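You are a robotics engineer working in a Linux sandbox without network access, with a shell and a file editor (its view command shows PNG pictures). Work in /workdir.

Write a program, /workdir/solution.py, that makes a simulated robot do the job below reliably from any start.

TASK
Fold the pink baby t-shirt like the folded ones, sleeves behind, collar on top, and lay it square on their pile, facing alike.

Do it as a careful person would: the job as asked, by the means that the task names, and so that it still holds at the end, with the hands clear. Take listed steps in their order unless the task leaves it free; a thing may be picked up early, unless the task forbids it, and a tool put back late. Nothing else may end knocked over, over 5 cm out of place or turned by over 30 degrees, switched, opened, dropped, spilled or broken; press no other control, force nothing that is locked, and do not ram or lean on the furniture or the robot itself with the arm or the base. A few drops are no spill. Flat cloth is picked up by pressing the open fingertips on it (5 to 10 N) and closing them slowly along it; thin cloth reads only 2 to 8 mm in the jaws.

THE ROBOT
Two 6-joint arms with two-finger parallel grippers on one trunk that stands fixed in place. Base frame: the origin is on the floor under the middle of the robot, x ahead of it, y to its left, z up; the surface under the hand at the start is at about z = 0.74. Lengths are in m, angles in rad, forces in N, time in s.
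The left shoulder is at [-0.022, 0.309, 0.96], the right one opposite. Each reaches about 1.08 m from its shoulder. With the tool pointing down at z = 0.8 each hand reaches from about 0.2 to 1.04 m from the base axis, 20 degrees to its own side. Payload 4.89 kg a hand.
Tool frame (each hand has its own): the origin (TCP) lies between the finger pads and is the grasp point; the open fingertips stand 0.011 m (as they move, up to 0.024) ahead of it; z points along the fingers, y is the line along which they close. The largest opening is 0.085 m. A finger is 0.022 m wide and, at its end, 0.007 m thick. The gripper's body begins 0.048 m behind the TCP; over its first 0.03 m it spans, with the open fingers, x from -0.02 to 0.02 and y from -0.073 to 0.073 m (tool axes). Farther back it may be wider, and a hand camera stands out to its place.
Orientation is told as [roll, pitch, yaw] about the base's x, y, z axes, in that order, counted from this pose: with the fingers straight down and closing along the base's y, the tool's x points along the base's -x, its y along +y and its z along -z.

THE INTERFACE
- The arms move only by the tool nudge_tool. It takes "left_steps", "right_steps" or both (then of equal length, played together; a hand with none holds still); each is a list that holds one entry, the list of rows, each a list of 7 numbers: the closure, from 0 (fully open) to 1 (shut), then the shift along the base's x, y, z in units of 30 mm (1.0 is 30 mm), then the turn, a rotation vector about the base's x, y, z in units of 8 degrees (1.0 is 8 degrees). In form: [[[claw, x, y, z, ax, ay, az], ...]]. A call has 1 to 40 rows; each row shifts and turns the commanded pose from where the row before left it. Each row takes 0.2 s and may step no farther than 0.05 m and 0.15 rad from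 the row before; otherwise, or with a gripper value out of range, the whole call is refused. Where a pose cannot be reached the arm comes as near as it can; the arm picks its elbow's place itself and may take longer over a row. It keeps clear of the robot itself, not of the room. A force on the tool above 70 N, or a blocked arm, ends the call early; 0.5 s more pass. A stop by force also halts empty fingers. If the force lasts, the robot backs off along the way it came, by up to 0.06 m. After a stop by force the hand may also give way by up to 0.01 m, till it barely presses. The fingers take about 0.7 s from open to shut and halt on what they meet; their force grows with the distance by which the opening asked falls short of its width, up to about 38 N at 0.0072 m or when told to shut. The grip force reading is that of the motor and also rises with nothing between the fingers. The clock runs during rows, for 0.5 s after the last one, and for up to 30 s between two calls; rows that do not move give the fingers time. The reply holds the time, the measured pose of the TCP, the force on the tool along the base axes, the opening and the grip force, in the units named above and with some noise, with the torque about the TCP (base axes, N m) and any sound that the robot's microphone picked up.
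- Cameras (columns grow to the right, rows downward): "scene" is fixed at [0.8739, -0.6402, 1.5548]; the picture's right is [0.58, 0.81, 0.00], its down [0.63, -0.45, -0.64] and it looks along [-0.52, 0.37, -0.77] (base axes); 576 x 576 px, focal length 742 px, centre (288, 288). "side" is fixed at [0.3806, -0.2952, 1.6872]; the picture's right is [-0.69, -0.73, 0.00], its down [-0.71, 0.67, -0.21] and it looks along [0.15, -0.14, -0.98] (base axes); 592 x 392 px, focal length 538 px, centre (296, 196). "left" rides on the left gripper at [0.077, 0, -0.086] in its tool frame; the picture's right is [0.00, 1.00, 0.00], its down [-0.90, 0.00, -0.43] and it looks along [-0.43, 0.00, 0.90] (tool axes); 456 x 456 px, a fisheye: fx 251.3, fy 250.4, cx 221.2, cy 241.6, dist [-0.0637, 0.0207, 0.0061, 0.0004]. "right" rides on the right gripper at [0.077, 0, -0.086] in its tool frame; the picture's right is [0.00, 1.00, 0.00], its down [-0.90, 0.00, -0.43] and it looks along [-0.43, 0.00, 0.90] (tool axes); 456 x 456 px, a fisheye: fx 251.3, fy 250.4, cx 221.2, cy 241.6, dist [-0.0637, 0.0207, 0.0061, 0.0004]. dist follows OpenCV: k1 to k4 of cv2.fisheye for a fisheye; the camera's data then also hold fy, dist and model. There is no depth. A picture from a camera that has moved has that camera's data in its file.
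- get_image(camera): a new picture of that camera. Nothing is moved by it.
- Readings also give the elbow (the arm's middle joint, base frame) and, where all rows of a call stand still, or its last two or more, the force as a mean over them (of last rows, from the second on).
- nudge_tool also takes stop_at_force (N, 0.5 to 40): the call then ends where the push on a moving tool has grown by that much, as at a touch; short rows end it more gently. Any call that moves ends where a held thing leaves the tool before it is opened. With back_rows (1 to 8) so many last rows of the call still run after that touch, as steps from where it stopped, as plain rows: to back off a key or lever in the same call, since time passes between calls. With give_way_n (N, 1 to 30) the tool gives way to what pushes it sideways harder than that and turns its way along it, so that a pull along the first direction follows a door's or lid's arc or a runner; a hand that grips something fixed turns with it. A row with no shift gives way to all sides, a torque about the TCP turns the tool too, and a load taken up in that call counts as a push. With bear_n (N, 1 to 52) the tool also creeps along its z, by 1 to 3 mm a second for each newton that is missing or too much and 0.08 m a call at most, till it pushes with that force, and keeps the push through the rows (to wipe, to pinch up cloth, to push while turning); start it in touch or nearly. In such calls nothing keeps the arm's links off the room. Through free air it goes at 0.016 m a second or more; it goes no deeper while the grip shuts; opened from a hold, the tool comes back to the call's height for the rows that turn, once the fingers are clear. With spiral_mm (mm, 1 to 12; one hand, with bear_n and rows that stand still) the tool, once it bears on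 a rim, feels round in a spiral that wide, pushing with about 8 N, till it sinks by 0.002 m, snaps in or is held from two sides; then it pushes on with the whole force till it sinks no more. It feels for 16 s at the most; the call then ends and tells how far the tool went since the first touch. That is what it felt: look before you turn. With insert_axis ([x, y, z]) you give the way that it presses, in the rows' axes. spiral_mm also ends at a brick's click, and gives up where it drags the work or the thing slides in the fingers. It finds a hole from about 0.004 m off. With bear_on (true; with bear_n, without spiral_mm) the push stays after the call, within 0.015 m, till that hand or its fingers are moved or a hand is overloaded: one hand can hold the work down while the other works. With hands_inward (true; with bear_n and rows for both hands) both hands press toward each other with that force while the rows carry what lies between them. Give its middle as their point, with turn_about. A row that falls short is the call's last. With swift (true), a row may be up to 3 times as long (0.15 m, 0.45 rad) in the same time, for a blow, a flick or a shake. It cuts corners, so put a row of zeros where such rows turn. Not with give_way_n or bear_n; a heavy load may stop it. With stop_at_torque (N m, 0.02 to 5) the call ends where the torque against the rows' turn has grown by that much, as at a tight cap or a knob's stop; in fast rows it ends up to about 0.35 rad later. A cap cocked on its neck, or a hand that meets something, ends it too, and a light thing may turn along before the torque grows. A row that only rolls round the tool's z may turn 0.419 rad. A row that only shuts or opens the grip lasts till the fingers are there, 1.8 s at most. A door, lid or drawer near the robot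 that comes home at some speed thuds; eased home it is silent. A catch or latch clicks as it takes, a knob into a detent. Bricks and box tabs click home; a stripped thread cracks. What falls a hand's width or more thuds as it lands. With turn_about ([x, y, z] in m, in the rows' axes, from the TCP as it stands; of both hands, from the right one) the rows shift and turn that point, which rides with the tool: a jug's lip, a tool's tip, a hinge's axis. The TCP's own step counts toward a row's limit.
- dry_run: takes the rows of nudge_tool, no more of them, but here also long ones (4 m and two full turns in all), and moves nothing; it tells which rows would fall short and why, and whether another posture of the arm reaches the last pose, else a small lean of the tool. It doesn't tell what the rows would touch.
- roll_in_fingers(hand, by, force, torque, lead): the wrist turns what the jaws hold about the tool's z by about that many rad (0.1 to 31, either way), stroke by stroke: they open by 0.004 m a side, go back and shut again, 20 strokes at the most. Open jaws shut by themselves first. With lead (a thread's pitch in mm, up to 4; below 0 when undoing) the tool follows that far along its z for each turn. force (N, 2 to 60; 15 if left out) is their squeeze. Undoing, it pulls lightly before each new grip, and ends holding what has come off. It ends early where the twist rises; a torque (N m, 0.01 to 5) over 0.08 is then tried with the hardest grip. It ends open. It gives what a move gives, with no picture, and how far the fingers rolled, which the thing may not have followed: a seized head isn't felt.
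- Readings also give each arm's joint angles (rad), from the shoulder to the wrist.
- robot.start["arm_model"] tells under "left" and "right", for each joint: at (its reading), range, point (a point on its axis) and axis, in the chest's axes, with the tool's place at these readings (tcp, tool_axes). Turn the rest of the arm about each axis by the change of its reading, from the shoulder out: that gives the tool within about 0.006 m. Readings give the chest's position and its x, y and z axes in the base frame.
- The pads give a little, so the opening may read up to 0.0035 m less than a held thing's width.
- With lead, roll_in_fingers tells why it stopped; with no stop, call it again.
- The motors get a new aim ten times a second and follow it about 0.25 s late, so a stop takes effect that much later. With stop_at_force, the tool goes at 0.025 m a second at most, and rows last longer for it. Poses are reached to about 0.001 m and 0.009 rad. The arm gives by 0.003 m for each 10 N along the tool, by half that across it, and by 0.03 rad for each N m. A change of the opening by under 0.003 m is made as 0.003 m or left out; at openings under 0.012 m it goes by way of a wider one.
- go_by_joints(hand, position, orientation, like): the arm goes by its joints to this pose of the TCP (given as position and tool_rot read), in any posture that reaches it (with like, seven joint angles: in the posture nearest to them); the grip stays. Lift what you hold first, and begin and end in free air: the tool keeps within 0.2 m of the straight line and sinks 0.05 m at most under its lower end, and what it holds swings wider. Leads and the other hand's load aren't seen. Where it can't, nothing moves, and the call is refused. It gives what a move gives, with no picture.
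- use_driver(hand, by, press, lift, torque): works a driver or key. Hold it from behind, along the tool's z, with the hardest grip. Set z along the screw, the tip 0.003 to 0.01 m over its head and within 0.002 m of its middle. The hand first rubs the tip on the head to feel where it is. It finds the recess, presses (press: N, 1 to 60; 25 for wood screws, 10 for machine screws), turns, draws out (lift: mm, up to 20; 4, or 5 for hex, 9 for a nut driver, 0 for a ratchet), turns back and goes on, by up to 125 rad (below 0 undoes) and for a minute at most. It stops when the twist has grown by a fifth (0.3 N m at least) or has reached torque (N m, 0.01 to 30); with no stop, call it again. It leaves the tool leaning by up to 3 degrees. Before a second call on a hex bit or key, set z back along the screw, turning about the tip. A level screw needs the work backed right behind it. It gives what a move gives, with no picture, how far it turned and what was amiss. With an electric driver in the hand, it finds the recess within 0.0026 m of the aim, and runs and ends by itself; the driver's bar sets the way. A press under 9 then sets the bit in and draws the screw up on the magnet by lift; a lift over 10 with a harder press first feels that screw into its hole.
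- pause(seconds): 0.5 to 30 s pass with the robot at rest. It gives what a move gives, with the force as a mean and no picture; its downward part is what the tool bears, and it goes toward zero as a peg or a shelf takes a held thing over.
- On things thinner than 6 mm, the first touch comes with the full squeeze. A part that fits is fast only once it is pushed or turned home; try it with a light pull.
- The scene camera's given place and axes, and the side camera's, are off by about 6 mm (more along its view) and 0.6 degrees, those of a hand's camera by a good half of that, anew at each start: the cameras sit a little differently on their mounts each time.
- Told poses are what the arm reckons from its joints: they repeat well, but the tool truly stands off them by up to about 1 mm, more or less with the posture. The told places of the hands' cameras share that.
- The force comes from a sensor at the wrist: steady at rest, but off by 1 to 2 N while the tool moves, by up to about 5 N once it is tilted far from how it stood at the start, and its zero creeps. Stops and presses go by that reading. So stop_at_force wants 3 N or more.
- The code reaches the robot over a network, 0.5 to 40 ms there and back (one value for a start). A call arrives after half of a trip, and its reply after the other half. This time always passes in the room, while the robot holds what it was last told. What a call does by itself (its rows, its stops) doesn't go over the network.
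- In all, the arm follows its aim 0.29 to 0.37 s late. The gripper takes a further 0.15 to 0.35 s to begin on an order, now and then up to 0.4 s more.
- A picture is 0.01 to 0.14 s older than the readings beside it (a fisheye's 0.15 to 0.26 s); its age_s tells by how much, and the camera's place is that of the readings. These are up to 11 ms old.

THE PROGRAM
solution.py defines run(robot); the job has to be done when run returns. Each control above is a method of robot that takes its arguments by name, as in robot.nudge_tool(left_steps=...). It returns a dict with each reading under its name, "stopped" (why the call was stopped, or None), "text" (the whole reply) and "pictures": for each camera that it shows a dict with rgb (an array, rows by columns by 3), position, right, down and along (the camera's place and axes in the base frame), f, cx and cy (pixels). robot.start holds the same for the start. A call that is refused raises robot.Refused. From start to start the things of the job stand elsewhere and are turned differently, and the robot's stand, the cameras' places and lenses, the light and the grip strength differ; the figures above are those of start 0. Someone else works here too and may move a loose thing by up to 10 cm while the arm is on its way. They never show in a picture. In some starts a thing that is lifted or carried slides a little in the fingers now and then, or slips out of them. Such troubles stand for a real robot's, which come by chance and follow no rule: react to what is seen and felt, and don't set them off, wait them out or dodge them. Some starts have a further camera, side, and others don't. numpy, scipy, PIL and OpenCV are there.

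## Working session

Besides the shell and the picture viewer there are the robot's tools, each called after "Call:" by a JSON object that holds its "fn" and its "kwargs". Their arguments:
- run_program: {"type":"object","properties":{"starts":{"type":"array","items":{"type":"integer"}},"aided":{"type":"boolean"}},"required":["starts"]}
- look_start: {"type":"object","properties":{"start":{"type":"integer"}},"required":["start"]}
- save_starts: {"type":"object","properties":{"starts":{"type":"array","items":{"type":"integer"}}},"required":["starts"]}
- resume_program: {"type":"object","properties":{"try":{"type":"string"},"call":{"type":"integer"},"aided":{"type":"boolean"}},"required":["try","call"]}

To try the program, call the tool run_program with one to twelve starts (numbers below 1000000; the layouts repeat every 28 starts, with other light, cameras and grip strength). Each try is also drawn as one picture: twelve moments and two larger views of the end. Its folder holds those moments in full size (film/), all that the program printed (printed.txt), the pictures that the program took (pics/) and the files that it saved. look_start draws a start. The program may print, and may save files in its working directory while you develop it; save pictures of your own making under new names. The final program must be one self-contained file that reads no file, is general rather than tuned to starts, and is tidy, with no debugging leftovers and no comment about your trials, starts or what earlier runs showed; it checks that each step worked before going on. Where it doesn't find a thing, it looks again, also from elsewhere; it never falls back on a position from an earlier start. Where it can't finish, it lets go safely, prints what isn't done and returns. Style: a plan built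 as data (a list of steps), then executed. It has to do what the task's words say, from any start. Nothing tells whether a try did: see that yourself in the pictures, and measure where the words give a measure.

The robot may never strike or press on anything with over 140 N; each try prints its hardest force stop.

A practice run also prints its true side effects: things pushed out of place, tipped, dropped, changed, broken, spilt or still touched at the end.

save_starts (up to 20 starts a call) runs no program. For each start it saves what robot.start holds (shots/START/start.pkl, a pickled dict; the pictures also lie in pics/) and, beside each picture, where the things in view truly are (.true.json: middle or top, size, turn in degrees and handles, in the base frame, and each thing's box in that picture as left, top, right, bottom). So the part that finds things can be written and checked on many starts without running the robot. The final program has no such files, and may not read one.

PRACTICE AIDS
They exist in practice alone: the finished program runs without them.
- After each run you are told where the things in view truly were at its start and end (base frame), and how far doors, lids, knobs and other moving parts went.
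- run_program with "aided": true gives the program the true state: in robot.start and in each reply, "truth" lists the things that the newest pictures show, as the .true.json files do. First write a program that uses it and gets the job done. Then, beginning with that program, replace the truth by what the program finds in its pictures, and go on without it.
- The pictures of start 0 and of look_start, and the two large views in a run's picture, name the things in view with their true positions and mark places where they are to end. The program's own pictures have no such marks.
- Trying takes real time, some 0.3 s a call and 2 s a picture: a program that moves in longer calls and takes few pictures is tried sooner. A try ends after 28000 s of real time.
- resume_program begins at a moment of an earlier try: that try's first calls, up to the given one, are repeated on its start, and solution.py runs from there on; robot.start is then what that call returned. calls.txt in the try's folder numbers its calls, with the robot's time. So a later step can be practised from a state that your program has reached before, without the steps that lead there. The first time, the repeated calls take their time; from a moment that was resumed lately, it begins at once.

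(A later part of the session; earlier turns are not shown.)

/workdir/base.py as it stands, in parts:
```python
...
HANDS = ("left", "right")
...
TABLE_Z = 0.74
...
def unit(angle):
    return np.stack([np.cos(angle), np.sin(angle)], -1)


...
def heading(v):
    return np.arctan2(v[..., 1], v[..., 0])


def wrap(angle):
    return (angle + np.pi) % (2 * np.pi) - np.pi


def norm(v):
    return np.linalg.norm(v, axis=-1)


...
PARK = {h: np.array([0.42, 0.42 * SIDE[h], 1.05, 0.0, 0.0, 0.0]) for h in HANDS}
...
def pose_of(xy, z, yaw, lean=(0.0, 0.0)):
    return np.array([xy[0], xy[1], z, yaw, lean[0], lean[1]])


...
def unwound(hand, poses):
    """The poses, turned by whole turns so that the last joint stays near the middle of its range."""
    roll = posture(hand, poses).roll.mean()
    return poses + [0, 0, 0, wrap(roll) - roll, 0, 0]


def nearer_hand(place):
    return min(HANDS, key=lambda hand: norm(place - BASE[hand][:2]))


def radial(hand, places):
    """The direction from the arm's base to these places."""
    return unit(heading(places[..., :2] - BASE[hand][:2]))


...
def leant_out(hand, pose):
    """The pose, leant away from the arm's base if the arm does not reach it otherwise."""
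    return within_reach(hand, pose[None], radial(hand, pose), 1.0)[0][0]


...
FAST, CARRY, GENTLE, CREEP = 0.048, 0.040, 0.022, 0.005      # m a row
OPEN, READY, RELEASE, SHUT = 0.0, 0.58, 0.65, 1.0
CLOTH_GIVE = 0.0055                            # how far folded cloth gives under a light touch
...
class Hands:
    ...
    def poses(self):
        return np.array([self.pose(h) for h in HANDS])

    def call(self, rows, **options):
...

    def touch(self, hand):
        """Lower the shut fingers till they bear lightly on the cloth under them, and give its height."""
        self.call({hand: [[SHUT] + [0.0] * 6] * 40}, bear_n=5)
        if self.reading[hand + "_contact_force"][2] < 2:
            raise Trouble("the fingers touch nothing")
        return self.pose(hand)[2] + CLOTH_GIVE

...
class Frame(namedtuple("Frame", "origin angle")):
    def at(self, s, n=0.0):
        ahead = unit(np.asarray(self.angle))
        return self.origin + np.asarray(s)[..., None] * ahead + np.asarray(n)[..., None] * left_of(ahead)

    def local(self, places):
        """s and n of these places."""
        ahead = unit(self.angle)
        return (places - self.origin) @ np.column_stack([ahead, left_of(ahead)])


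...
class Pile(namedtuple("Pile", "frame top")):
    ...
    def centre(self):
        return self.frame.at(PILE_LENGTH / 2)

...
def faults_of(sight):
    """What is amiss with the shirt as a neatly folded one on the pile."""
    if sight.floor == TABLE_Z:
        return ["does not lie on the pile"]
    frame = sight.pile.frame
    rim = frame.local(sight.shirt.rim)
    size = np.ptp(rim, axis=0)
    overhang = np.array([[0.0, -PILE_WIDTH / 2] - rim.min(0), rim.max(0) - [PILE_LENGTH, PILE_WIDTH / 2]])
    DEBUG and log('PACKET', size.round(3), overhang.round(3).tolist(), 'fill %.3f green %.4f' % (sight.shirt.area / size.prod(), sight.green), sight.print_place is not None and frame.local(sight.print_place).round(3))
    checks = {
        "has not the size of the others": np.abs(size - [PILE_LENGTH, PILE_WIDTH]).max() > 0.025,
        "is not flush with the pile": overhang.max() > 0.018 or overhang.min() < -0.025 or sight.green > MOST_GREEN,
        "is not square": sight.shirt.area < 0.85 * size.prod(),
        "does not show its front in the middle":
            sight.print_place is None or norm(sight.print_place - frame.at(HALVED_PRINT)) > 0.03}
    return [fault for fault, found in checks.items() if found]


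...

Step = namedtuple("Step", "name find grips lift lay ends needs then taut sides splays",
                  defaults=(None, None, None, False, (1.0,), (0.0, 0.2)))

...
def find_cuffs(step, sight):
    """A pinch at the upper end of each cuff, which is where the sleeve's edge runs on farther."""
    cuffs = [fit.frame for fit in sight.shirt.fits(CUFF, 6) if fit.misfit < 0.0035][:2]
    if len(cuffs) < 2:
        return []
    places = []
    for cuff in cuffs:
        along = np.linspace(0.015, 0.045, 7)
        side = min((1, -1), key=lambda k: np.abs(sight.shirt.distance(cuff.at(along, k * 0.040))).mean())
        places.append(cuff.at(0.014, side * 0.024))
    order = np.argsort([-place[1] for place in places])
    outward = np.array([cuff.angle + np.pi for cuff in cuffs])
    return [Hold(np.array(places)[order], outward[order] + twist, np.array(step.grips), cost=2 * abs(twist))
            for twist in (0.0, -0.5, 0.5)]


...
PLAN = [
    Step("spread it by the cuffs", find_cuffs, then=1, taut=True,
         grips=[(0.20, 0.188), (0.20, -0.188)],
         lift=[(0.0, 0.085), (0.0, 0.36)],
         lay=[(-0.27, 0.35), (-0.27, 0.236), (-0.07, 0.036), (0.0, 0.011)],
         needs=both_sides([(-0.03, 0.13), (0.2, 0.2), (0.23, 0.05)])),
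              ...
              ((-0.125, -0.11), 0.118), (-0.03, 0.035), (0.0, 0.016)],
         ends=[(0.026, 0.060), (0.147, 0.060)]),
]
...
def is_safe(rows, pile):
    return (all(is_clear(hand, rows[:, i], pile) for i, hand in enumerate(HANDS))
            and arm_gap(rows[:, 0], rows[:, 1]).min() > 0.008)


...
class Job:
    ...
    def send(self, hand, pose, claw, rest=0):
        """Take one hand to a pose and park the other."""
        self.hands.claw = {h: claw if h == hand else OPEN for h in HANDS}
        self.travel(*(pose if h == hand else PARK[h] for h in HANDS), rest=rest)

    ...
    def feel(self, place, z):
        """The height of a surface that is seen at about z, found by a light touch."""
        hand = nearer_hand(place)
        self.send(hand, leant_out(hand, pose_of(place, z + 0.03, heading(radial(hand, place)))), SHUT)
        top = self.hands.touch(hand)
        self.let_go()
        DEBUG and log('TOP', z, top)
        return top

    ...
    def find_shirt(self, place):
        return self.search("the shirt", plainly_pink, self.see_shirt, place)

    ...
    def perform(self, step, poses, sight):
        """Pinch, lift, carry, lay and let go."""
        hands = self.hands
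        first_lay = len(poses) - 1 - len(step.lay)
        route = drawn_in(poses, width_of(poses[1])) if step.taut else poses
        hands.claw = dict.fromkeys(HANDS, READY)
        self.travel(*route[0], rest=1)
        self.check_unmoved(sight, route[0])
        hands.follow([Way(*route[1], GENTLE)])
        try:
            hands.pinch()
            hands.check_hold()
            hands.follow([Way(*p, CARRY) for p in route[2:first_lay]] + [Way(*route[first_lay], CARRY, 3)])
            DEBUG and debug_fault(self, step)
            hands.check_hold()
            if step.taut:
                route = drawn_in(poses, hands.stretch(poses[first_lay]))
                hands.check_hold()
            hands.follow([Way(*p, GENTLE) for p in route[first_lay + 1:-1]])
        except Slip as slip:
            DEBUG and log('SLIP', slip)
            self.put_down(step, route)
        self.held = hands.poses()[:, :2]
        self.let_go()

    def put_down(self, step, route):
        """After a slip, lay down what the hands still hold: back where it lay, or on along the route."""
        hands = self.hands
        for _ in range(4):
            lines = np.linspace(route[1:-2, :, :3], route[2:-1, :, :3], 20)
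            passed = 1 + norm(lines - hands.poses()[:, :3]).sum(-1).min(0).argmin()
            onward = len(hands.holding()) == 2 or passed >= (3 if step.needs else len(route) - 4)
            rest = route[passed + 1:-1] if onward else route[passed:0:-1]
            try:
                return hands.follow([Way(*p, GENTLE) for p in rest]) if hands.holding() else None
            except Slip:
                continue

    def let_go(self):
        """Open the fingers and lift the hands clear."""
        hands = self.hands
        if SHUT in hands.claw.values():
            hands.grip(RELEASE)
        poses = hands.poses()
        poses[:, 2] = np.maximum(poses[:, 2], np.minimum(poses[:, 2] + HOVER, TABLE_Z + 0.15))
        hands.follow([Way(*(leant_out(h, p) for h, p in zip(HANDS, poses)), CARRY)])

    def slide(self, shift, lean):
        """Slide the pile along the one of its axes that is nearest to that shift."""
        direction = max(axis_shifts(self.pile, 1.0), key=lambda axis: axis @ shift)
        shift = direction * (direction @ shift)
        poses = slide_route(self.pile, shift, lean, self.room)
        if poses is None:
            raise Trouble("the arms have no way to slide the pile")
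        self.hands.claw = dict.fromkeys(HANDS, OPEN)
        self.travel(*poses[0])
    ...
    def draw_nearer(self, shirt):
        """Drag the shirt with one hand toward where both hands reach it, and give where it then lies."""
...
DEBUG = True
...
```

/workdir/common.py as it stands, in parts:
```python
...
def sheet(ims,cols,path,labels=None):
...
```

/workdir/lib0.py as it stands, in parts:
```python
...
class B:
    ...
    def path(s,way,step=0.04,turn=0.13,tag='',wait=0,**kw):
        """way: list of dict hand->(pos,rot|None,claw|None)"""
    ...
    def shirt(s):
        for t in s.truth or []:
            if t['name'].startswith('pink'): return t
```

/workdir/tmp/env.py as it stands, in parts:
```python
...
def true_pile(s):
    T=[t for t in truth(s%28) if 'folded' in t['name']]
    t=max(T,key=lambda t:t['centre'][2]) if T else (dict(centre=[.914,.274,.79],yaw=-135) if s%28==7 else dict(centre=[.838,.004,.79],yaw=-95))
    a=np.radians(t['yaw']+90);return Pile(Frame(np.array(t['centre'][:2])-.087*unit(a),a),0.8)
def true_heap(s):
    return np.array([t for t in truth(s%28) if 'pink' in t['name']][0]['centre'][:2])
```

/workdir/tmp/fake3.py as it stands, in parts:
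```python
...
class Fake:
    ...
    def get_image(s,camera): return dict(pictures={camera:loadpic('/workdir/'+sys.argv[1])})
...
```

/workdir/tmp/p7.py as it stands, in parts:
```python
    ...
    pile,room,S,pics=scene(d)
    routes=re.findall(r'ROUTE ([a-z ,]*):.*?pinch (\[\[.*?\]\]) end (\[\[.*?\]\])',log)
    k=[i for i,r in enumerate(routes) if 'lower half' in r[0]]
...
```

View /workdir/tmp/a.png

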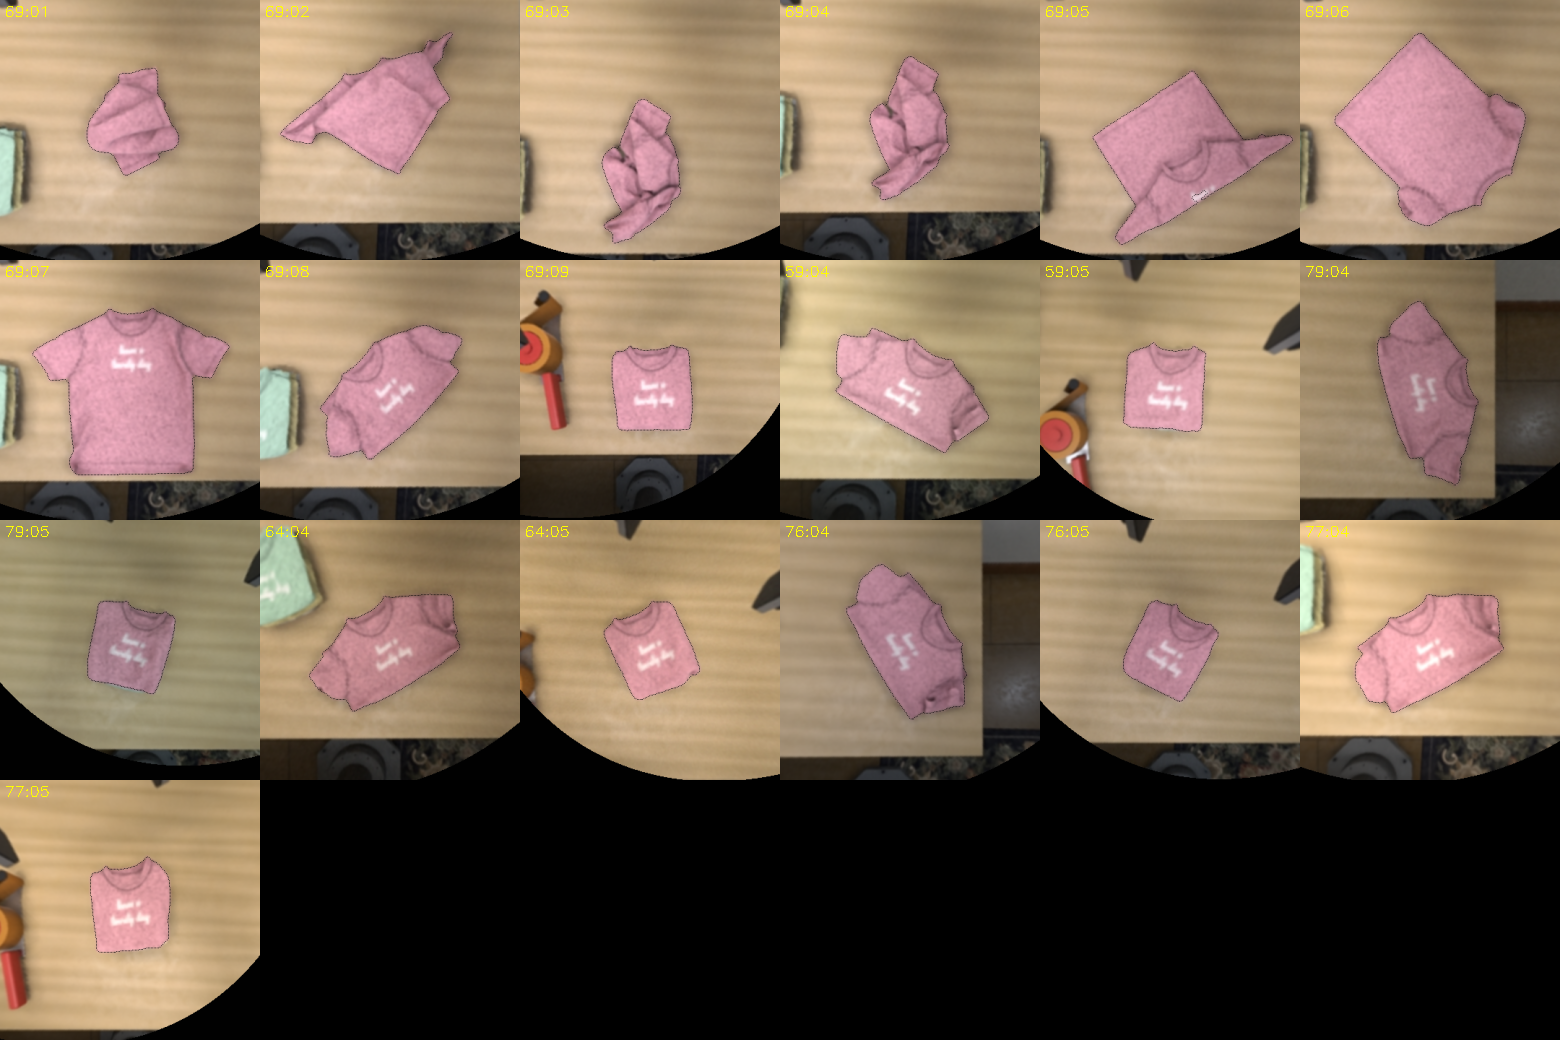

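View /workdir/tmp/b.png

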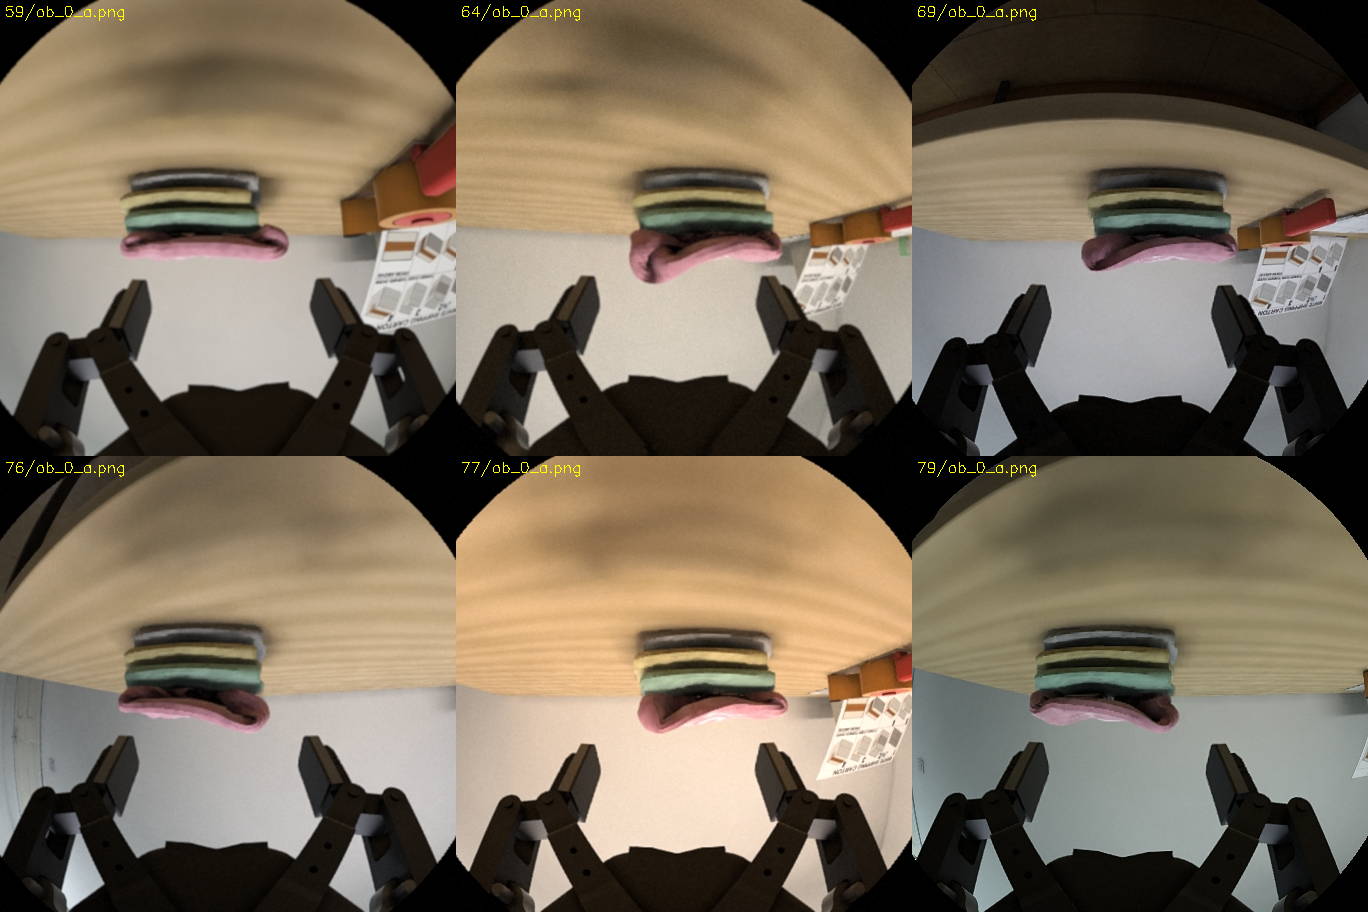

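```bash
cd /workdir; for s in 64 76 77 79; do tail -6 runs/039_start$s/calls.txt | cut -c1-110; grep -E "PILE" runs/039_start$s/log.txt | tail -1; done; cat > tmp/exp_res.py <<'E'

from PIL import Image
def oblique(job, tag, far, views=(0,)):
    F=job.pile.frame
    corner=F.at(0.05,0)
    for k in views:
        ang=(F.angle, F.angle-far*np.pi/2, F.angle+far*np.pi/2)[k]
        d=unit(ang); best=None
        for lean in (1.0,0.8,0.6):
            for hand in HANDS:
                p=unwound(hand,pose_of((corner if k==0 else F.at(0.087,0.04*far*(3-2*k)))-d*0.13,job.pile.top+0.045,ang,lean*d))
                if best is None and is_safe(np.array([[p if h==hand else PARK[h] for h in HANDS]]),job.pile): best=hand,p
        if best is None: log('no oblique',k); continue
        try:
            up=best[1]+[0,0,0.06,0,0,0]
            job.send(best[0],up,OPEN); job.send(best[0],best[1],OPEN,rest=2)
            r=job.hands.robot.get_image(camera=best[0])
            Image.fromarray(r['pictures'][best[0]]['rgb'][::-1,::-1]).save(f'ob_{k}_{tag}.png')
            print('TOPZ',tag,[t.get('top_z') for t in r.get('truth',[]) if 'pink' in t['name']])
            job.send(best[0],up,OPEN)
        except Trouble as t: log('TROUBLE',t)
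def resumed(robot):
    job=Job(robot)
    c,a,far=min(CASES,key=lambda c:abs(c[0]-robot.start['time_s']))[1:]
    a=np.radians(a); job.pile=Pile(Frame(np.array(c)-0.087*unit(a),a),0.8)
    job.room=1
    return job,far
E
python - <<'E'
import re,numpy as np
out=[]
for s in (64,76,77,79,69,59):
    log=open(f'runs/039_start{s}/log.txt').read()
    m=re.findall(r'PILE \[([^\]]*)\] (\S+)',log)[-1];c=np.array(list(map(float,m[0].split())));a=float(m[1])
    end=np.array(eval(re.findall(r'end (\[\[.*?\]\])',log)[-1]));n=(end.mean(0)-c)@[-np.sin(np.radians(a)),np.cos(np.radians(a))]
    t=float(re.findall(r't=(\S+)',log[:log.rindex('SIGHT')])[-1])
    out.append((t,c.tolist(),a,-float(np.sign(n))))
open('tmp/exp_res.py','a').write('CASES=%r\n'%out);print(out)
E
```

```text
55 137.2 s nudge_tool
56 141.9 s nudge_tool
57 141.9 s get_image
58 145.6 s nudge_tool
59 147.2 s nudge_tool
60 147.2 s get_image
PILE [0.7493 0.0391] 23.7 0.8004001919997439 0.003782253233715892
59 168.1 s nudge_tool
60 173.4 s nudge_tool
61 173.4 s get_image
62 176.1 s nudge_tool
63 177.8 s nudge_tool
64 177.8 s get_image
PILE [0.7939 0.1001] -25.4 0.800800155999687 0.0028068821769265924
55 152.8 s nudge_tool
56 158.4 s nudge_tool
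57 158.4 s get_image
58 162.6 s nudge_tool
59 165.2 s nudge_tool
60 165.2 s get_image
PILE [ 0.7621 -0.0433] 5.7 0.8004000959998719 0.0030376145702248323
60 164.3 s nudge_tool
61 169.7 s nudge_tool
62 169.7 s get_image
63 172.4 s nudge_tool
64 174.0 s nudge_tool
65 174.0 s get_image
PILE [0.7694 0.1134] -14.1 0.8010001919997439 0.0026759745554300026
[(141.9, [0.7493, 0.0391], 23.7, -1.0), (173.4, [0.7939, 0.1001], -25.4, 1.0), (158.4, [0.7621, -0.0433], 5.7, -1.0), (169.7, [0.7694, 0.1134], -14.1, 1.0), (274.4, [0.6284, -0.046], 4.0, -1.0), (155.1, [0.7692, 0.0338], -3.2, 1.0)]
```

```bash
cd /workdir; cat > tmp/expA.py <<'E'

def press(job,s,n,claw,force,yaw=np.pi/2):
    F=job.pile.frame;place=F.at(s,n);hand=nearer_hand(place)
    for z in (0.10,0.02):
        job.send(hand,leant_out(hand,unwound(hand,pose_of(place,job.pile.top+z,F.angle+yaw))),claw)
    job.hands.call({hand: [[claw]+[0.0]*6]*5}, bear_n=force)
    job.let_go()
def run(robot):
    job,far=resumed(robot)
    oblique(job,'a',far,(0,1))
    press(job,0.03,far*0.06,0.7,8)
    oblique(job,'b',far)
    press(job,0.11,far*0.06,0.4,8)
    oblique(job,'c',far)
    press(job,0.02,far*0.068,1.0,15)
    oblique(job,'d',far,(0,1))
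    faults_of(job.find_shirt(job.pile.centre))
E
cat base.py tmp/exp_res.py tmp/expA.py > solution.py; python -c "import solution"
```

```text
(no output)
```

Call:
{"fn": "resume_program", "kwargs": {"try": "039_start64", "call": 57, "aided": true}}

```text
start 64: the program ran to its end; ended at 215 s after 39 calls; force stops 0; side effects: none; picture: runs/040_start64/film.png
truly, at the start (base frame, m): pink baby t-shirt middle [0.687, -0.182, 0.76], its own corners (two of the hem, then the upper outer ends) [[0.641, -0.242, 0.741], [0.703, -0.257, 0.744], [0.767, -0.26, 0.741], [0.594, -0.133, 0.743]], the middle of its top edge [0.719, -0.182, 0.741], 28% lying open; folded baby t-shirt middle [0.749, 0.04, 0.79], turned -67.0 degrees; folded baby t-shirt middle [0.753, 0.037, 0.77], turned -66.0 degrees; folded baby t-shirt middle [0.756, 0.046, 0.75], turned -69.0 degrees; red tape gun middle [0.639, 0.364, 0.769], turned 10.0 degrees
truly, at the end (base frame, m): pink baby t-shirt middle [0.742, 0.015, 0.812], its own corners (two of the hem, then the upper outer ends) [[0.797, 0.06, 0.802], [0.796, 0.028, 0.802], [0.738, 0.05, 0.801], [0.765, -0.004, 0.81]], the middle of its top edge [0.829, 0.051, 0.802], 30% lying open; folded baby t-shirt middle [0.749, 0.041, 0.79], turned -67.0 degrees; folded baby t-shirt middle [0.753, 0.038, 0.77], turned -66.0 degrees; folded baby t-shirt middle [0.756, 0.046, 0.75], turned -69.0 degrees
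truly, parts that move: white shipping carton right bottom flap turns from 90 (shut) to 0 (open) degrees: -0 at the start, -0 to -0 on the way, -0 at the end; white shipping carton back bottom flap turns from 90 (shut) to 0 (open) degrees: 0 at the start, 0 to 0 on the way, 0 at the end; white shipping carton right wall turns from 90 (shut) to 0 (open) degrees: 2 at the start, 2 to 2 on the way, 2 at the end; white shipping carton back wall turns from 90 (shut) to 0 (open) degrees: 178 at the start, 178 to 178 on the way, 178 at the end
TOPZ a [0.852]
TOPZ a [0.852]
TOPZ b [0.835]
TOPZ c [0.836]
TOPZ d [0.842]
TOPZ d [0.842]
```

Call:
{"fn": "resume_program", "kwargs": {"try": "039_start76", "call": 61, "aided": true}}

```text
start 76: the program ran to its end; ended at 231 s after 31 calls; force stops 0; side effects: shirt pile was pushed out of place; picture: runs/041_start76/film.png
truly, at the start (base frame, m): pink baby t-shirt middle [0.804, -0.065, 0.76], its own corners (two of the hem, then the upper outer ends) [[0.758, -0.124, 0.741], [0.82, -0.14, 0.744], [0.883, -0.143, 0.741], [0.712, -0.016, 0.743]], the middle of its top edge [0.836, -0.065, 0.741], 28% lying open; folded baby t-shirt middle [0.845, 0.216, 0.79], turned -111.0 degrees; folded baby t-shirt middle [0.843, 0.2, 0.77], turned -110.0 degrees; folded baby t-shirt middle [0.85, 0.205, 0.75], turned -113.0 degrees
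truly, at the end (base frame, m): pink baby t-shirt middle [0.792, 0.107, 0.813], its own corners (two of the hem, then the upper outer ends) [[0.87, 0.09, 0.802], [0.846, 0.05, 0.802], [0.808, 0.136, 0.81], [0.811, 0.074, 0.801]], the middle of its top edge [0.862, 0.055, 0.804], 29% lying open; folded baby t-shirt middle [0.796, 0.104, 0.79], turned -116.0 degrees; folded baby t-shirt middle [0.795, 0.095, 0.77], turned -115.0 degrees; folded baby t-shirt middle [0.801, 0.099, 0.75], turned -117.0 degrees
TOPZ a [0.844]
TOPZ b [0.832]
TOPZ c [0.833]
TOPZ d [0.837]
```

```bash
cd /workdir; ls runs | tail -5; grep -hE "PACKET|TROUBLE|oblique" runs/04[01]_*/log.txt; cat > tmp/ob.py <<'E'
import sys;sys.path.insert(0,'/workdir')
from common import *
import glob
ims=[];lab=[]
for a in sys.argv[2:]:
  for d in sorted(glob.glob(a)):
    for f in sorted(glob.glob(d+'/ob_*')):
        ims.append(cv2.resize(np.array(Image.open(f))[150:320,110:350],None,fx=1.3,fy=1.3,interpolation=cv2.INTER_CUBIC));lab.append(f[5:-4].replace('_start',':'))
sheet(ims,int(sys.argv[1]),'/workdir/tmp/a.png',lab)
E
python tmp/ob.py 4 'runs/04[01]_*'; grep "   call" runs/040_start64/log.txt | cut -c1-200 | sed -n 7,32p
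```

```text
039_start76
039_start77
039_start79
040_start64
041_start76
PACKET [0.182 0.157] [[0.011, 0.018], [-0.004, -0.021]] fill 0.907 green 0.0004 [ 0.065 -0.019]
TROUBLE the arms have no free way
TROUBLE the arms have no free way
PACKET [0.18  0.162] [[0.002, -0.001], [0.002, 0.003]] fill 0.893 green 0.0000 [0.069 0.001]
   call 8 rows t=158.1 wall=667 | l [0.42, 0.419, 1.051, -0.002, -0.002, 0.004] F=[0.1, 0.2, -0.4] o=0.0851 | r [0.721, -0.038, 0.9, 1.984, 0.003, -0.002] F=[0.3, 0.2, -0.4] o=0.0255 
   call 2 rows t=159.2 wall=670 | l [0.42, 0.42, 1.05, -0.002, 0.005, -0.004] F=[0.0, -0.3, -0.3] o=0.0851 | r [0.721, -0.039, 0.82, 1.984, -0.001, -0.004] F=[0.0, 0.1, -0.2] o=0.0255 
   call 5 rows t=160.9 wall=681 | l [0.42, 0.42, 1.05, -0.002, 0.005, -0.004] F=[0.0, -0.2, -0.2] o=0.0851 | r [0.722, -0.039, 0.81, 1.985, -0.004, 0.004] F=[-0.2, -0.6, 4.0] o=0.0255 
   call 2 rows t=162.1 wall=688 | l [0.42, 0.42, 1.05, -0.002, 0.005, -0.004] F=[-0.3, -0.1, 0.0] o=0.0851 | r [0.721, -0.039, 0.878, 1.985, -0.005, 0.003] F=[0.4, 0.0, -0.8] o=0.0255 
   call 15 rows t=165.9 wall=691 | l [0.596, -0.028, 0.904, 0.411, 0.913, 0.399] F=[-1.2, 2.2, -0.4] o=0.0851 | r [0.419, -0.42, 1.05, -0.003, -0.002, 0.0] F=[0.3, 0.3, -1.0] o=0.0851 
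   call 4 rows t=167.4 wall=692 | l [0.597, -0.028, 0.845, 0.41, 0.913, 0.397] F=[-1.0, 2.1, -0.1] o=0.0851 | r [0.421, -0.42, 1.051, -0.002, -0.002, -0.002] F=[0.6, 0.5, -0.8] o=0.0851 
   call 2 rows t=168.5 wall=694 | l [0.596, -0.027, 0.905, 0.418, 0.913, 0.404] F=[-1.2, 2.0, -1.0] o=0.0851 | r [0.42, -0.42, 1.05, -0.002, -0.002, -0.002] F=[0.5, 0.6, -0.3] o=0.0851 
   call 15 rows t=172.4 wall=697 | l [0.42, 0.42, 1.05, 0.002, 0.005, 0.002] F=[0.1, -0.3, 0.0] o=0.0851 | r [0.793, -0.005, 0.899, 1.988, -0.006, 0.001] F=[0.2, 0.1, -0.5] o=0.0513 
   call 2 rows t=173.4 wall=700 | l [0.42, 0.42, 1.05, 0.002, -0.002, -0.004] F=[-0.2, -0.5, 0.0] o=0.0851 | r [0.795, -0.007, 0.821, 1.986, 0.003, 0.001] F=[-0.3, 0.1, -0.5] o=0.0513 
   call 5 rows t=175.1 wall=710 | l [0.42, 0.42, 1.05, 0.002, -0.002, -0.004] F=[-0.1, -0.6, -0.3] o=0.0851 | r [0.796, -0.007, 0.806, 1.986, 0.003, 0.001] F=[0.7, 0.6, 4.8] o=0.0517 
   call 2 rows t=176.2 wall=716 | l [0.42, 0.42, 1.05, 0.002, -0.002, -0.004] F=[-0.1, -0.3, 0.1] o=0.0851 | r [0.795, -0.007, 0.873, 1.986, 0.005, 0.0] F=[0.3, 0.3, -1.4] o=0.0513 
   call 15 rows t=180.7 wall=720 | l [0.597, -0.027, 0.905, 0.41, 0.918, 0.407] F=[-1.3, 1.7, -0.4] o=0.0851 | r [0.42, -0.419, 1.05, 0.003, 0.002, 0.005] F=[0.2, 0.8, -0.4] o=0.0851 
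   call 4 rows t=183.1 wall=721 | l [0.596, -0.028, 0.846, 0.415, 0.91, 0.402] F=[-1.2, 1.9, 0.0] o=0.0851 | r [0.42, -0.421, 1.05, -0.003, 0.002, -0.003] F=[0.2, 0.7, -0.8] o=0.0851 
   call 2 rows t=184.5 wall=724 | l [0.596, -0.028, 0.906, 0.416, 0.92, 0.403] F=[-0.9, 1.8, -1.0] o=0.0851 | r [0.42, -0.419, 1.05, -0.003, 0.002, -0.003] F=[0.7, 0.4, -1.4] o=0.0851 
   call 15 rows t=188.2 wall=727 | l [0.419, 0.42, 1.05, 0.002, 0.007, -0.007] F=[-0.1, -0.6, -0.2] o=0.0851 | r [0.715, -0.05, 0.9, 1.985, -0.005, -0.002] F=[0.5, -0.3, -0.5] o=0.0 
   call 2 rows t=189.2 wall=730 | l [0.42, 0.42, 1.05, -0.0, -0.005, 0.003] F=[-0.1, -0.2, -0.1] o=0.0851 | r [0.716, -0.051, 0.821, 1.985, 0.003, -0.001] F=[0.1, 0.8, -0.1] o=0.0 
   call 5 rows t=190.9 wall=750 | l [0.42, 0.42, 1.05, -0.0, -0.003, 0.003] F=[-0.1, -0.1, -0.3] o=0.0851 | r [0.716, -0.053, 0.807, 1.983, 0.008, -0.002] F=[-2.0, -8.2, 17.2] o=0.0 
   call 1 rows t=194.1 wall=771 | l [0.42, 0.42, 1.05, -0.0, -0.005, 0.003] F=[-0.1, -0.2, -0.1] o=0.0299 | r [0.716, -0.054, 0.81, 1.983, 0.005, -0.002] F=[-0.2, 0.2, 0.0] o=0.0299 
   call 2 rows t=195.2 wall=777 | l [0.42, 0.42, 1.05, -0.0, -0.005, 0.003] F=[0.0, -0.3, -0.1] o=0.0299 | r [0.716, -0.051, 0.87, 1.983, 0.006, -0.002] F=[0.6, 0.4, -0.8] o=0.0299 
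   call 15 rows t=198.8 wall=783 | l [0.597, -0.028, 0.905, 0.412, 0.908, 0.406] F=[-1.3, 2.0, -0.2] o=0.0851 | r [0.419, -0.419, 1.05, 0.003, -0.0, 0.005] F=[0.4, 0.2, -0.9] o=0.0851 
   call 4 rows t=200.3 wall=784 | l [0.596, -0.028, 0.844, 0.414, 0.914, 0.4] F=[-1.0, 1.7, 0.1] o=0.0851 | r [0.421, -0.421, 1.051, 0.005, 0.003, -0.002] F=[-0.1, 0.8, -0.6] o=0.0851 
   call 2 rows t=201.5 wall=787 | l [0.597, -0.028, 0.906, 0.413, 0.917, 0.399] F=[-1.4, 2.1, -0.7] o=0.0851 | r [0.42, -0.42, 1.05, -0.003, -0.004, 0.003] F=[-0.1, 0.9, -0.8] o=0.0851 
   call 22 rows t=206.6 wall=791 | l [0.419, 0.42, 1.05, 0.003, 0.005, -0.003] F=[0.3, -0.2, -0.1] o=0.0851 | r [0.817, -0.117, 0.905, 1.982, -0.396, 0.916] F=[-1.2, -0.6, 0.4] o=0.0851 
   call 4 rows t=208.0 wall=793 | l [0.421, 0.42, 1.05, -0.005, -0.004, 0.005] F=[0.0, -0.3, -0.3] o=0.0851 | r [0.817, -0.117, 0.845, 1.988, -0.408, 0.921] F=[-1.4, 0.9, 1.6] o=0.0851 
   call 2 rows t=209.2 wall=796 | l [0.419, 0.42, 1.05, 0.004, 0.004, -0.001] F=[0.1, -0.1, -0.2] o=0.0851 | r [0.818, -0.117, 0.906, 1.978, -0.397, 0.912] F=[-1.4, 0.1, 1.2] o=0.0851 
   call 24 rows t=214.7 wall=800 | l [0.774, 0.026, 1.05, -0.503, 0.001, 0.002] F=[0.0, 0.2, 0.0] o=0.0851 | r [0.42, -0.42, 1.049, 0.0, 0.002, 0.0] F=[0.4, 0.3, -0.1] o=0.0851 
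```

View /workdir/tmp/a.png

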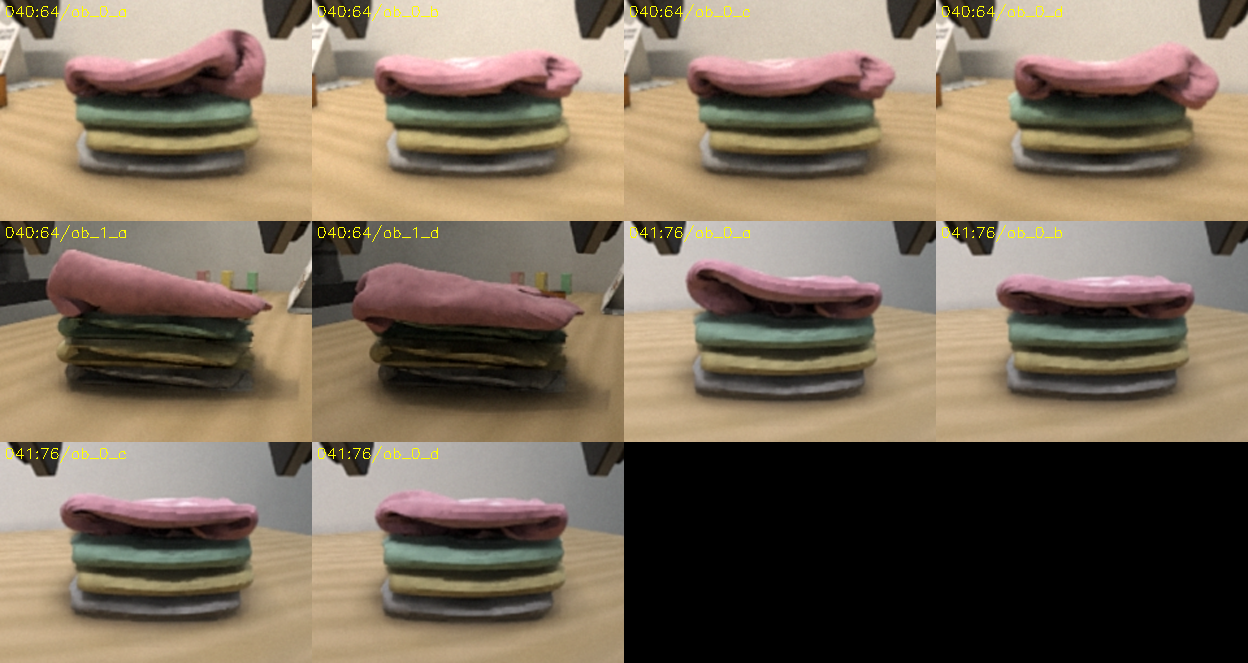

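```bash
cd /workdir; python - <<'E'
def sub(f,a,b):
    s=open(f).read();assert s.count(a)==1,(f,a,s.count(a));open(f,'w').write(s.replace(a,b))
f='src/f_plan.py'
sub(f,'''#   taut: ''','''#   pats:   s and n of the places that are patted flat afterwards
#   taut: ''')
sub(f,'''"name find grips lift lay ends needs then taut sides splays",
                  defaults=(None, None, None, False,''','''"name find grips lift lay ends needs then pats taut sides splays",
                  defaults=(None, None, None, (), False,''')
sub(f,'''         ends=[(0.026, 0.060), (0.147, 0.060)]),''','''         ends=[(0.026, 0.060), (0.147, 0.060)],
         pats=[(0.032, -0.056)]),''')
sub(f,'''outward[order] + twist, np.array(step.grips), cost=2 * abs(twist))
            for twist in (0.0, -0.5, 0.5)]''','''outward[order] + twist, np.array(step.grips), cost=2 * norm(twist))
            for twist in ((0.0, 0.0), (-0.5, 0.0), (0.5, 0.0), (0.0, -0.5), (0.0, 0.5))]''')
sub('src/e_shape.py','overhang.max() > 0.018','overhang.max() > 0.022')
f='src/c_move.py'
sub(f,'OPEN, READY, RELEASE, SHUT = 0.0, 0.58, 0.65, 1.0','OPEN, READY, RELEASE, NARROW, SHUT = 0.0, 0.58, 0.65, 0.7, 1.0')
sub(f,'''    def touch(self, hand):
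        """Lower the shut fingers till they bear lightly on the cloth under them, and give its height."""
        self.call({hand: [[SHUT] + [0.0] * 6] * 40}, bear_n=5)
''','''    def press(self, hand, force, rows):
        self.call({hand: [[self.claw[hand]] + [0.0] * 6] * rows}, bear_n=force)

    def touch(self, hand):
        """Lower the fingers till they bear lightly on the cloth under them, and give its height."""
        self.press(hand, 5, 40)
''')
f='src/h_job.py'
sub(f,'''        except Slip as slip:
            DEBUG and log('SLIP', slip)
            self.put_down(step, route)
        self.held = hands.poses()[:, :2]
        self.let_go()
''','''        except Slip:
            self.put_down(step, route)
            raise
        finally:
            self.held = hands.poses()[:, :2]
        self.let_go()
        side = np.sign(self.pile.frame.local(self.held)[:, 1].mean())
        for s, n in step.pats:
            self.pat(self.pile.frame.at(s, side * n))

    def pat(self, place):
        """Press a side fold on the pile flat, with both fingertips in line along it."""
        hand = nearer_hand(place)
        ahead = heading(radial(hand, place))
        yaw = ahead + wrap(2 * (self.pile.frame.angle - ahead) + np.pi) / 2
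        for height in (0.09, 0.02):
            self.send(hand, leant_out(hand, pose_of(place, self.pile.top + height, yaw)), NARROW)
        self.hands.press(hand, 8, 5)
        self.let_go()
''')
sub(f,'''                self.let_go()
                return sight.shirt.centre
''','''                self.let_go()
                return sight.shirt.centre
''')
E
./mk.sh; sed -n '/def perform/,/def let_go/p' src/h_job.py; cat > tmp/dev_end.py <<'E'

from PIL import Image
def debug_end(job):
    F=job.pile.frame; d=unit(F.angle); best=None
    for lean in (1.0,0.8,0.6):
        for hand in HANDS:
            p=unwound(hand,pose_of(F.at(-0.08),job.pile.top+0.045,F.angle,lean*d))
            if best is None and is_safe(np.array([[p if h==hand else PARK[h] for h in HANDS]]),job.pile) and p[0]>0.38: best=hand,p
    if best is None: return
    try:
        up=best[1]+[0,0,0.06,0,0,0]
        job.send(best[0],up,OPEN); job.send(best[0],best[1],OPEN,rest=2)
        r=job.hands.robot.get_image(camera=best[0])
        Image.fromarray(r['pictures'][best[0]]['rgb'][::-1,::-1]).save('ob_0.png')
        log('TOPZ',[t.get('top_z') for t in r.get('truth',[]) if 'pink' in t['name']])
        job.send(best[0],up,OPEN)
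    except Trouble as t: log('TROUBLE',t)
E
cat > tmp/dev_fault.py <<'E'

_done=set()
def case(job):
    return min(CASES,key=lambda c:norm(np.array(c[0])-(job.pile.centre if job.home is None else job.home)))[1]
def debug_fault(job, step):
    c=case(job)
    if c[0]=='slip' and step is PLAN[c[1]] and 'f' not in _done:
        _done.add('f'); log('TROUBLE injected',c)
        for claw in (RELEASE,SHUT): job.hands.call({c[2]:[[claw]+[0.0]*6]*2})
_advance=Job.advance
def advance(self,sight,tried):
    if case(self)[0]=='drag' and 'f' not in _done:
        _done.add('f'); return self.draw_nearer(sight.shirt)
    return _advance(self,sight,tried)
Job.advance=advance
_see=Job.find_shirt; _faults=faults_of; _J=[]
def find_shirt(self,place):
    _J[:]=[self]; s=_see(self,place)
    if _done and s.floor==TABLE_Z: _done.add('off')
    return s
Job.find_shirt=find_shirt
def faults_of(sight):
    f=_faults(sight)
    if not f and case(_J[0])[0]=='redo' and 'off' not in _done:
        _done.add('f'); return ['injected']
    return f
MOST_STEPS=12
E
python - <<'E'
import sys;sys.path.insert(0,'tmp')
from env import *
C={1:('slip',0,'left'),5:('slip',1,'right'),8:('slip',2,'left'),9:('slip',3,'right'),24:('redo',),13:('drag',)}
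open('tmp/dev_fault.py','a').write('CASES=%r\n'%[(true_pile(k).centre.round(3).tolist(),v) for k,v in C.items()])
E
tail -1 tmp/dev_fault.py; cat base.py tmp/dev_end.py tmp/dev_fault.py > solution.py; python -c "import solution"; python -m pyflakes base.py 2>&1 | head
```

```text
    def perform(self, step, poses, sight):
        """Pinch, lift, carry, lay and let go."""
        hands = self.hands
        first_lay = len(poses) - 1 - len(step.lay)
        route = drawn_in(poses, width_of(poses[1])) if step.taut else poses
        hands.claw = dict.fromkeys(HANDS, READY)
        self.travel(*route[0], rest=1)
        self.check_unmoved(sight, route[0])
        hands.follow([Way(*route[1], GENTLE)])
        try:
            hands.pinch()
            hands.check_hold()
            hands.follow([Way(*p, CARRY) for p in route[2:first_lay]] + [Way(*route[first_lay], CARRY, 3)])
            DEBUG and debug_fault(self, step)
            hands.check_hold()
            if step.taut:
                route = drawn_in(poses, hands.stretch(poses[first_lay]))
                hands.check_hold()
            hands.follow([Way(*p, GENTLE) for p in route[first_lay + 1:-1]])
        except Slip:
            self.put_down(step, route)
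            raise
        finally:
            self.held = hands.poses()[:, :2]
        self.let_go()
        side = np.sign(self.pile.frame.local(self.held)[:, 1].mean())
        for s, n in step.pats:
            self.pat(self.pile.frame.at(s, side * n))

    def pat(self, place):
        """Press a side fold on the pile flat, with both fingertips in line along it."""
        hand = nearer_hand(place)
        ahead = heading(radial(hand, place))
        yaw = ahead + wrap(2 * (self.pile.frame.angle - ahead) + np.pi) / 2
        for height in (0.09, 0.02):
            self.send(hand, leant_out(hand, pose_of(place, self.pile.top + height, yaw)), NARROW)
        self.hands.press(hand, 8, 5)
        self.let_go()

    def put_down(self, step, route):
        """After a slip, lay down what the hands still hold: back where it lay, or on along the route."""
        hands = self.hands
        for _ in range(4):
            lines = np.linspace(route[1:-2, :, :3], route[2:-1, :, :3], 20)
            passed = 1 + norm(lines - hands.poses()[:, :3]).sum(-1).min(0).argmin()
            onward = len(hands.holding()) == 2 or passed >= (3 if step.needs else len(route) - 4)
            rest = route[passed + 1:-1] if onward else route[passed:0:-1]
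            try:
                return hands.follow([Way(*p, GENTLE) for p in rest]) if hands.holding() else None
            except Slip:
                continue

    def let_go(self):
CASES=[([0.751, 0.026], ('slip', 0, 'left')), ([0.655, -0.02], ('slip', 1, 'right')), ([0.749, 0.04], ('slip', 2, 'left')), ([0.739, 0.24], ('slip', 3, 'right')), ([0.488, 0.168], ('redo',)), ([0.628, -0.042], ('drag',))]
python3.13: No module named pyflakes
```

```bash
cd /workdir; python - <<'E'
import sys;sys.path.insert(0,'tmp')
from env import *
for k in range(28): print(k,true_pile(k).centre.round(2),round(np.degrees(true_pile(k).frame.angle)),true_heap(k).round(2),end=' | ')
C={1:('slip',0,'left'),5:('slip',1,'right'),22:('slip',2,'left'),9:('slip',3,'right'),24:('redo',),13:('drag',)}
s=open('tmp/dev_fault.py').read();s=s[:s.index('CASES=[')]
open('tmp/dev_fault.py','w').write(s+'CASES=%r\n'%[(true_pile(k).centre.round(3).tolist(),v) for k,v in C.items()])
E
cat base.py tmp/dev_end.py tmp/dev_fault.py > solution.py; python -c "import solution"
```

```text
0 [ 0.61 -0.14] -2 [ 0.66 -0.35] | 1 [0.75 0.03] -33 [ 0.79 -0.24] | 2 [0.71 0.21] -17 [ 0.62 -0.14] | 3 [0.77 0.03] -4 [ 0.61 -0.33] | 4 [ 0.74 -0.12] -4 [ 0.63 -0.4 ] | 5 [ 0.66 -0.02] 3 [ 0.62 -0.25] | 6 [0.53 0.07] 9 [ 0.66 -0.26] | 7 [0.91 0.27] -45 [ 0.8  -0.02] | 8 [0.75 0.04] 23 [ 0.69 -0.18] | 9 [0.74 0.24] 23 [ 0.64 -0.04] | 10 [0.72 0.05] 38 [ 0.66 -0.23] | 11 [0.85 0.27] 24 [ 0.76 -0.11] | 12 [ 0.62 -0.1 ] -33 [ 0.58 -0.3 ] | 13 [ 0.63 -0.04] 3 [ 0.73 -0.34] | 14 [ 0.65 -0.1 ] -28 [ 0.72 -0.37] | 15 [ 0.59 -0.04] -13 [ 0.7  -0.37] | 16 [0.77 0.13] 18 [ 0.73 -0.2 ] | 17 [ 0.61 -0.  ] -8 [ 0.63 -0.4 ] | 18 [ 0.8  -0.02] 15 [ 0.75 -0.42] | 19 [ 0.67 -0.05] -36 [ 0.75 -0.34] | 20 [0.85 0.22] -21 [ 0.8  -0.06] | 21 [ 0.76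 -0.04] 5 [ 0.76 -0.36] | 22 [0.87 0.31] -35 [ 0.78 -0.03] | 23 [0.82 0.35] -10 [0.76 0.06] | 24 [0.49 0.17] -16 [ 0.58 -0.1 ] | 25 [0.84 0.  ] -5 [ 0.79 -0.32] | 26 [0.73 0.24] -35 [ 0.66 -0.11] | 27 [ 0.64 -0.07] 27 [ 0.61 -0.37] | 
```

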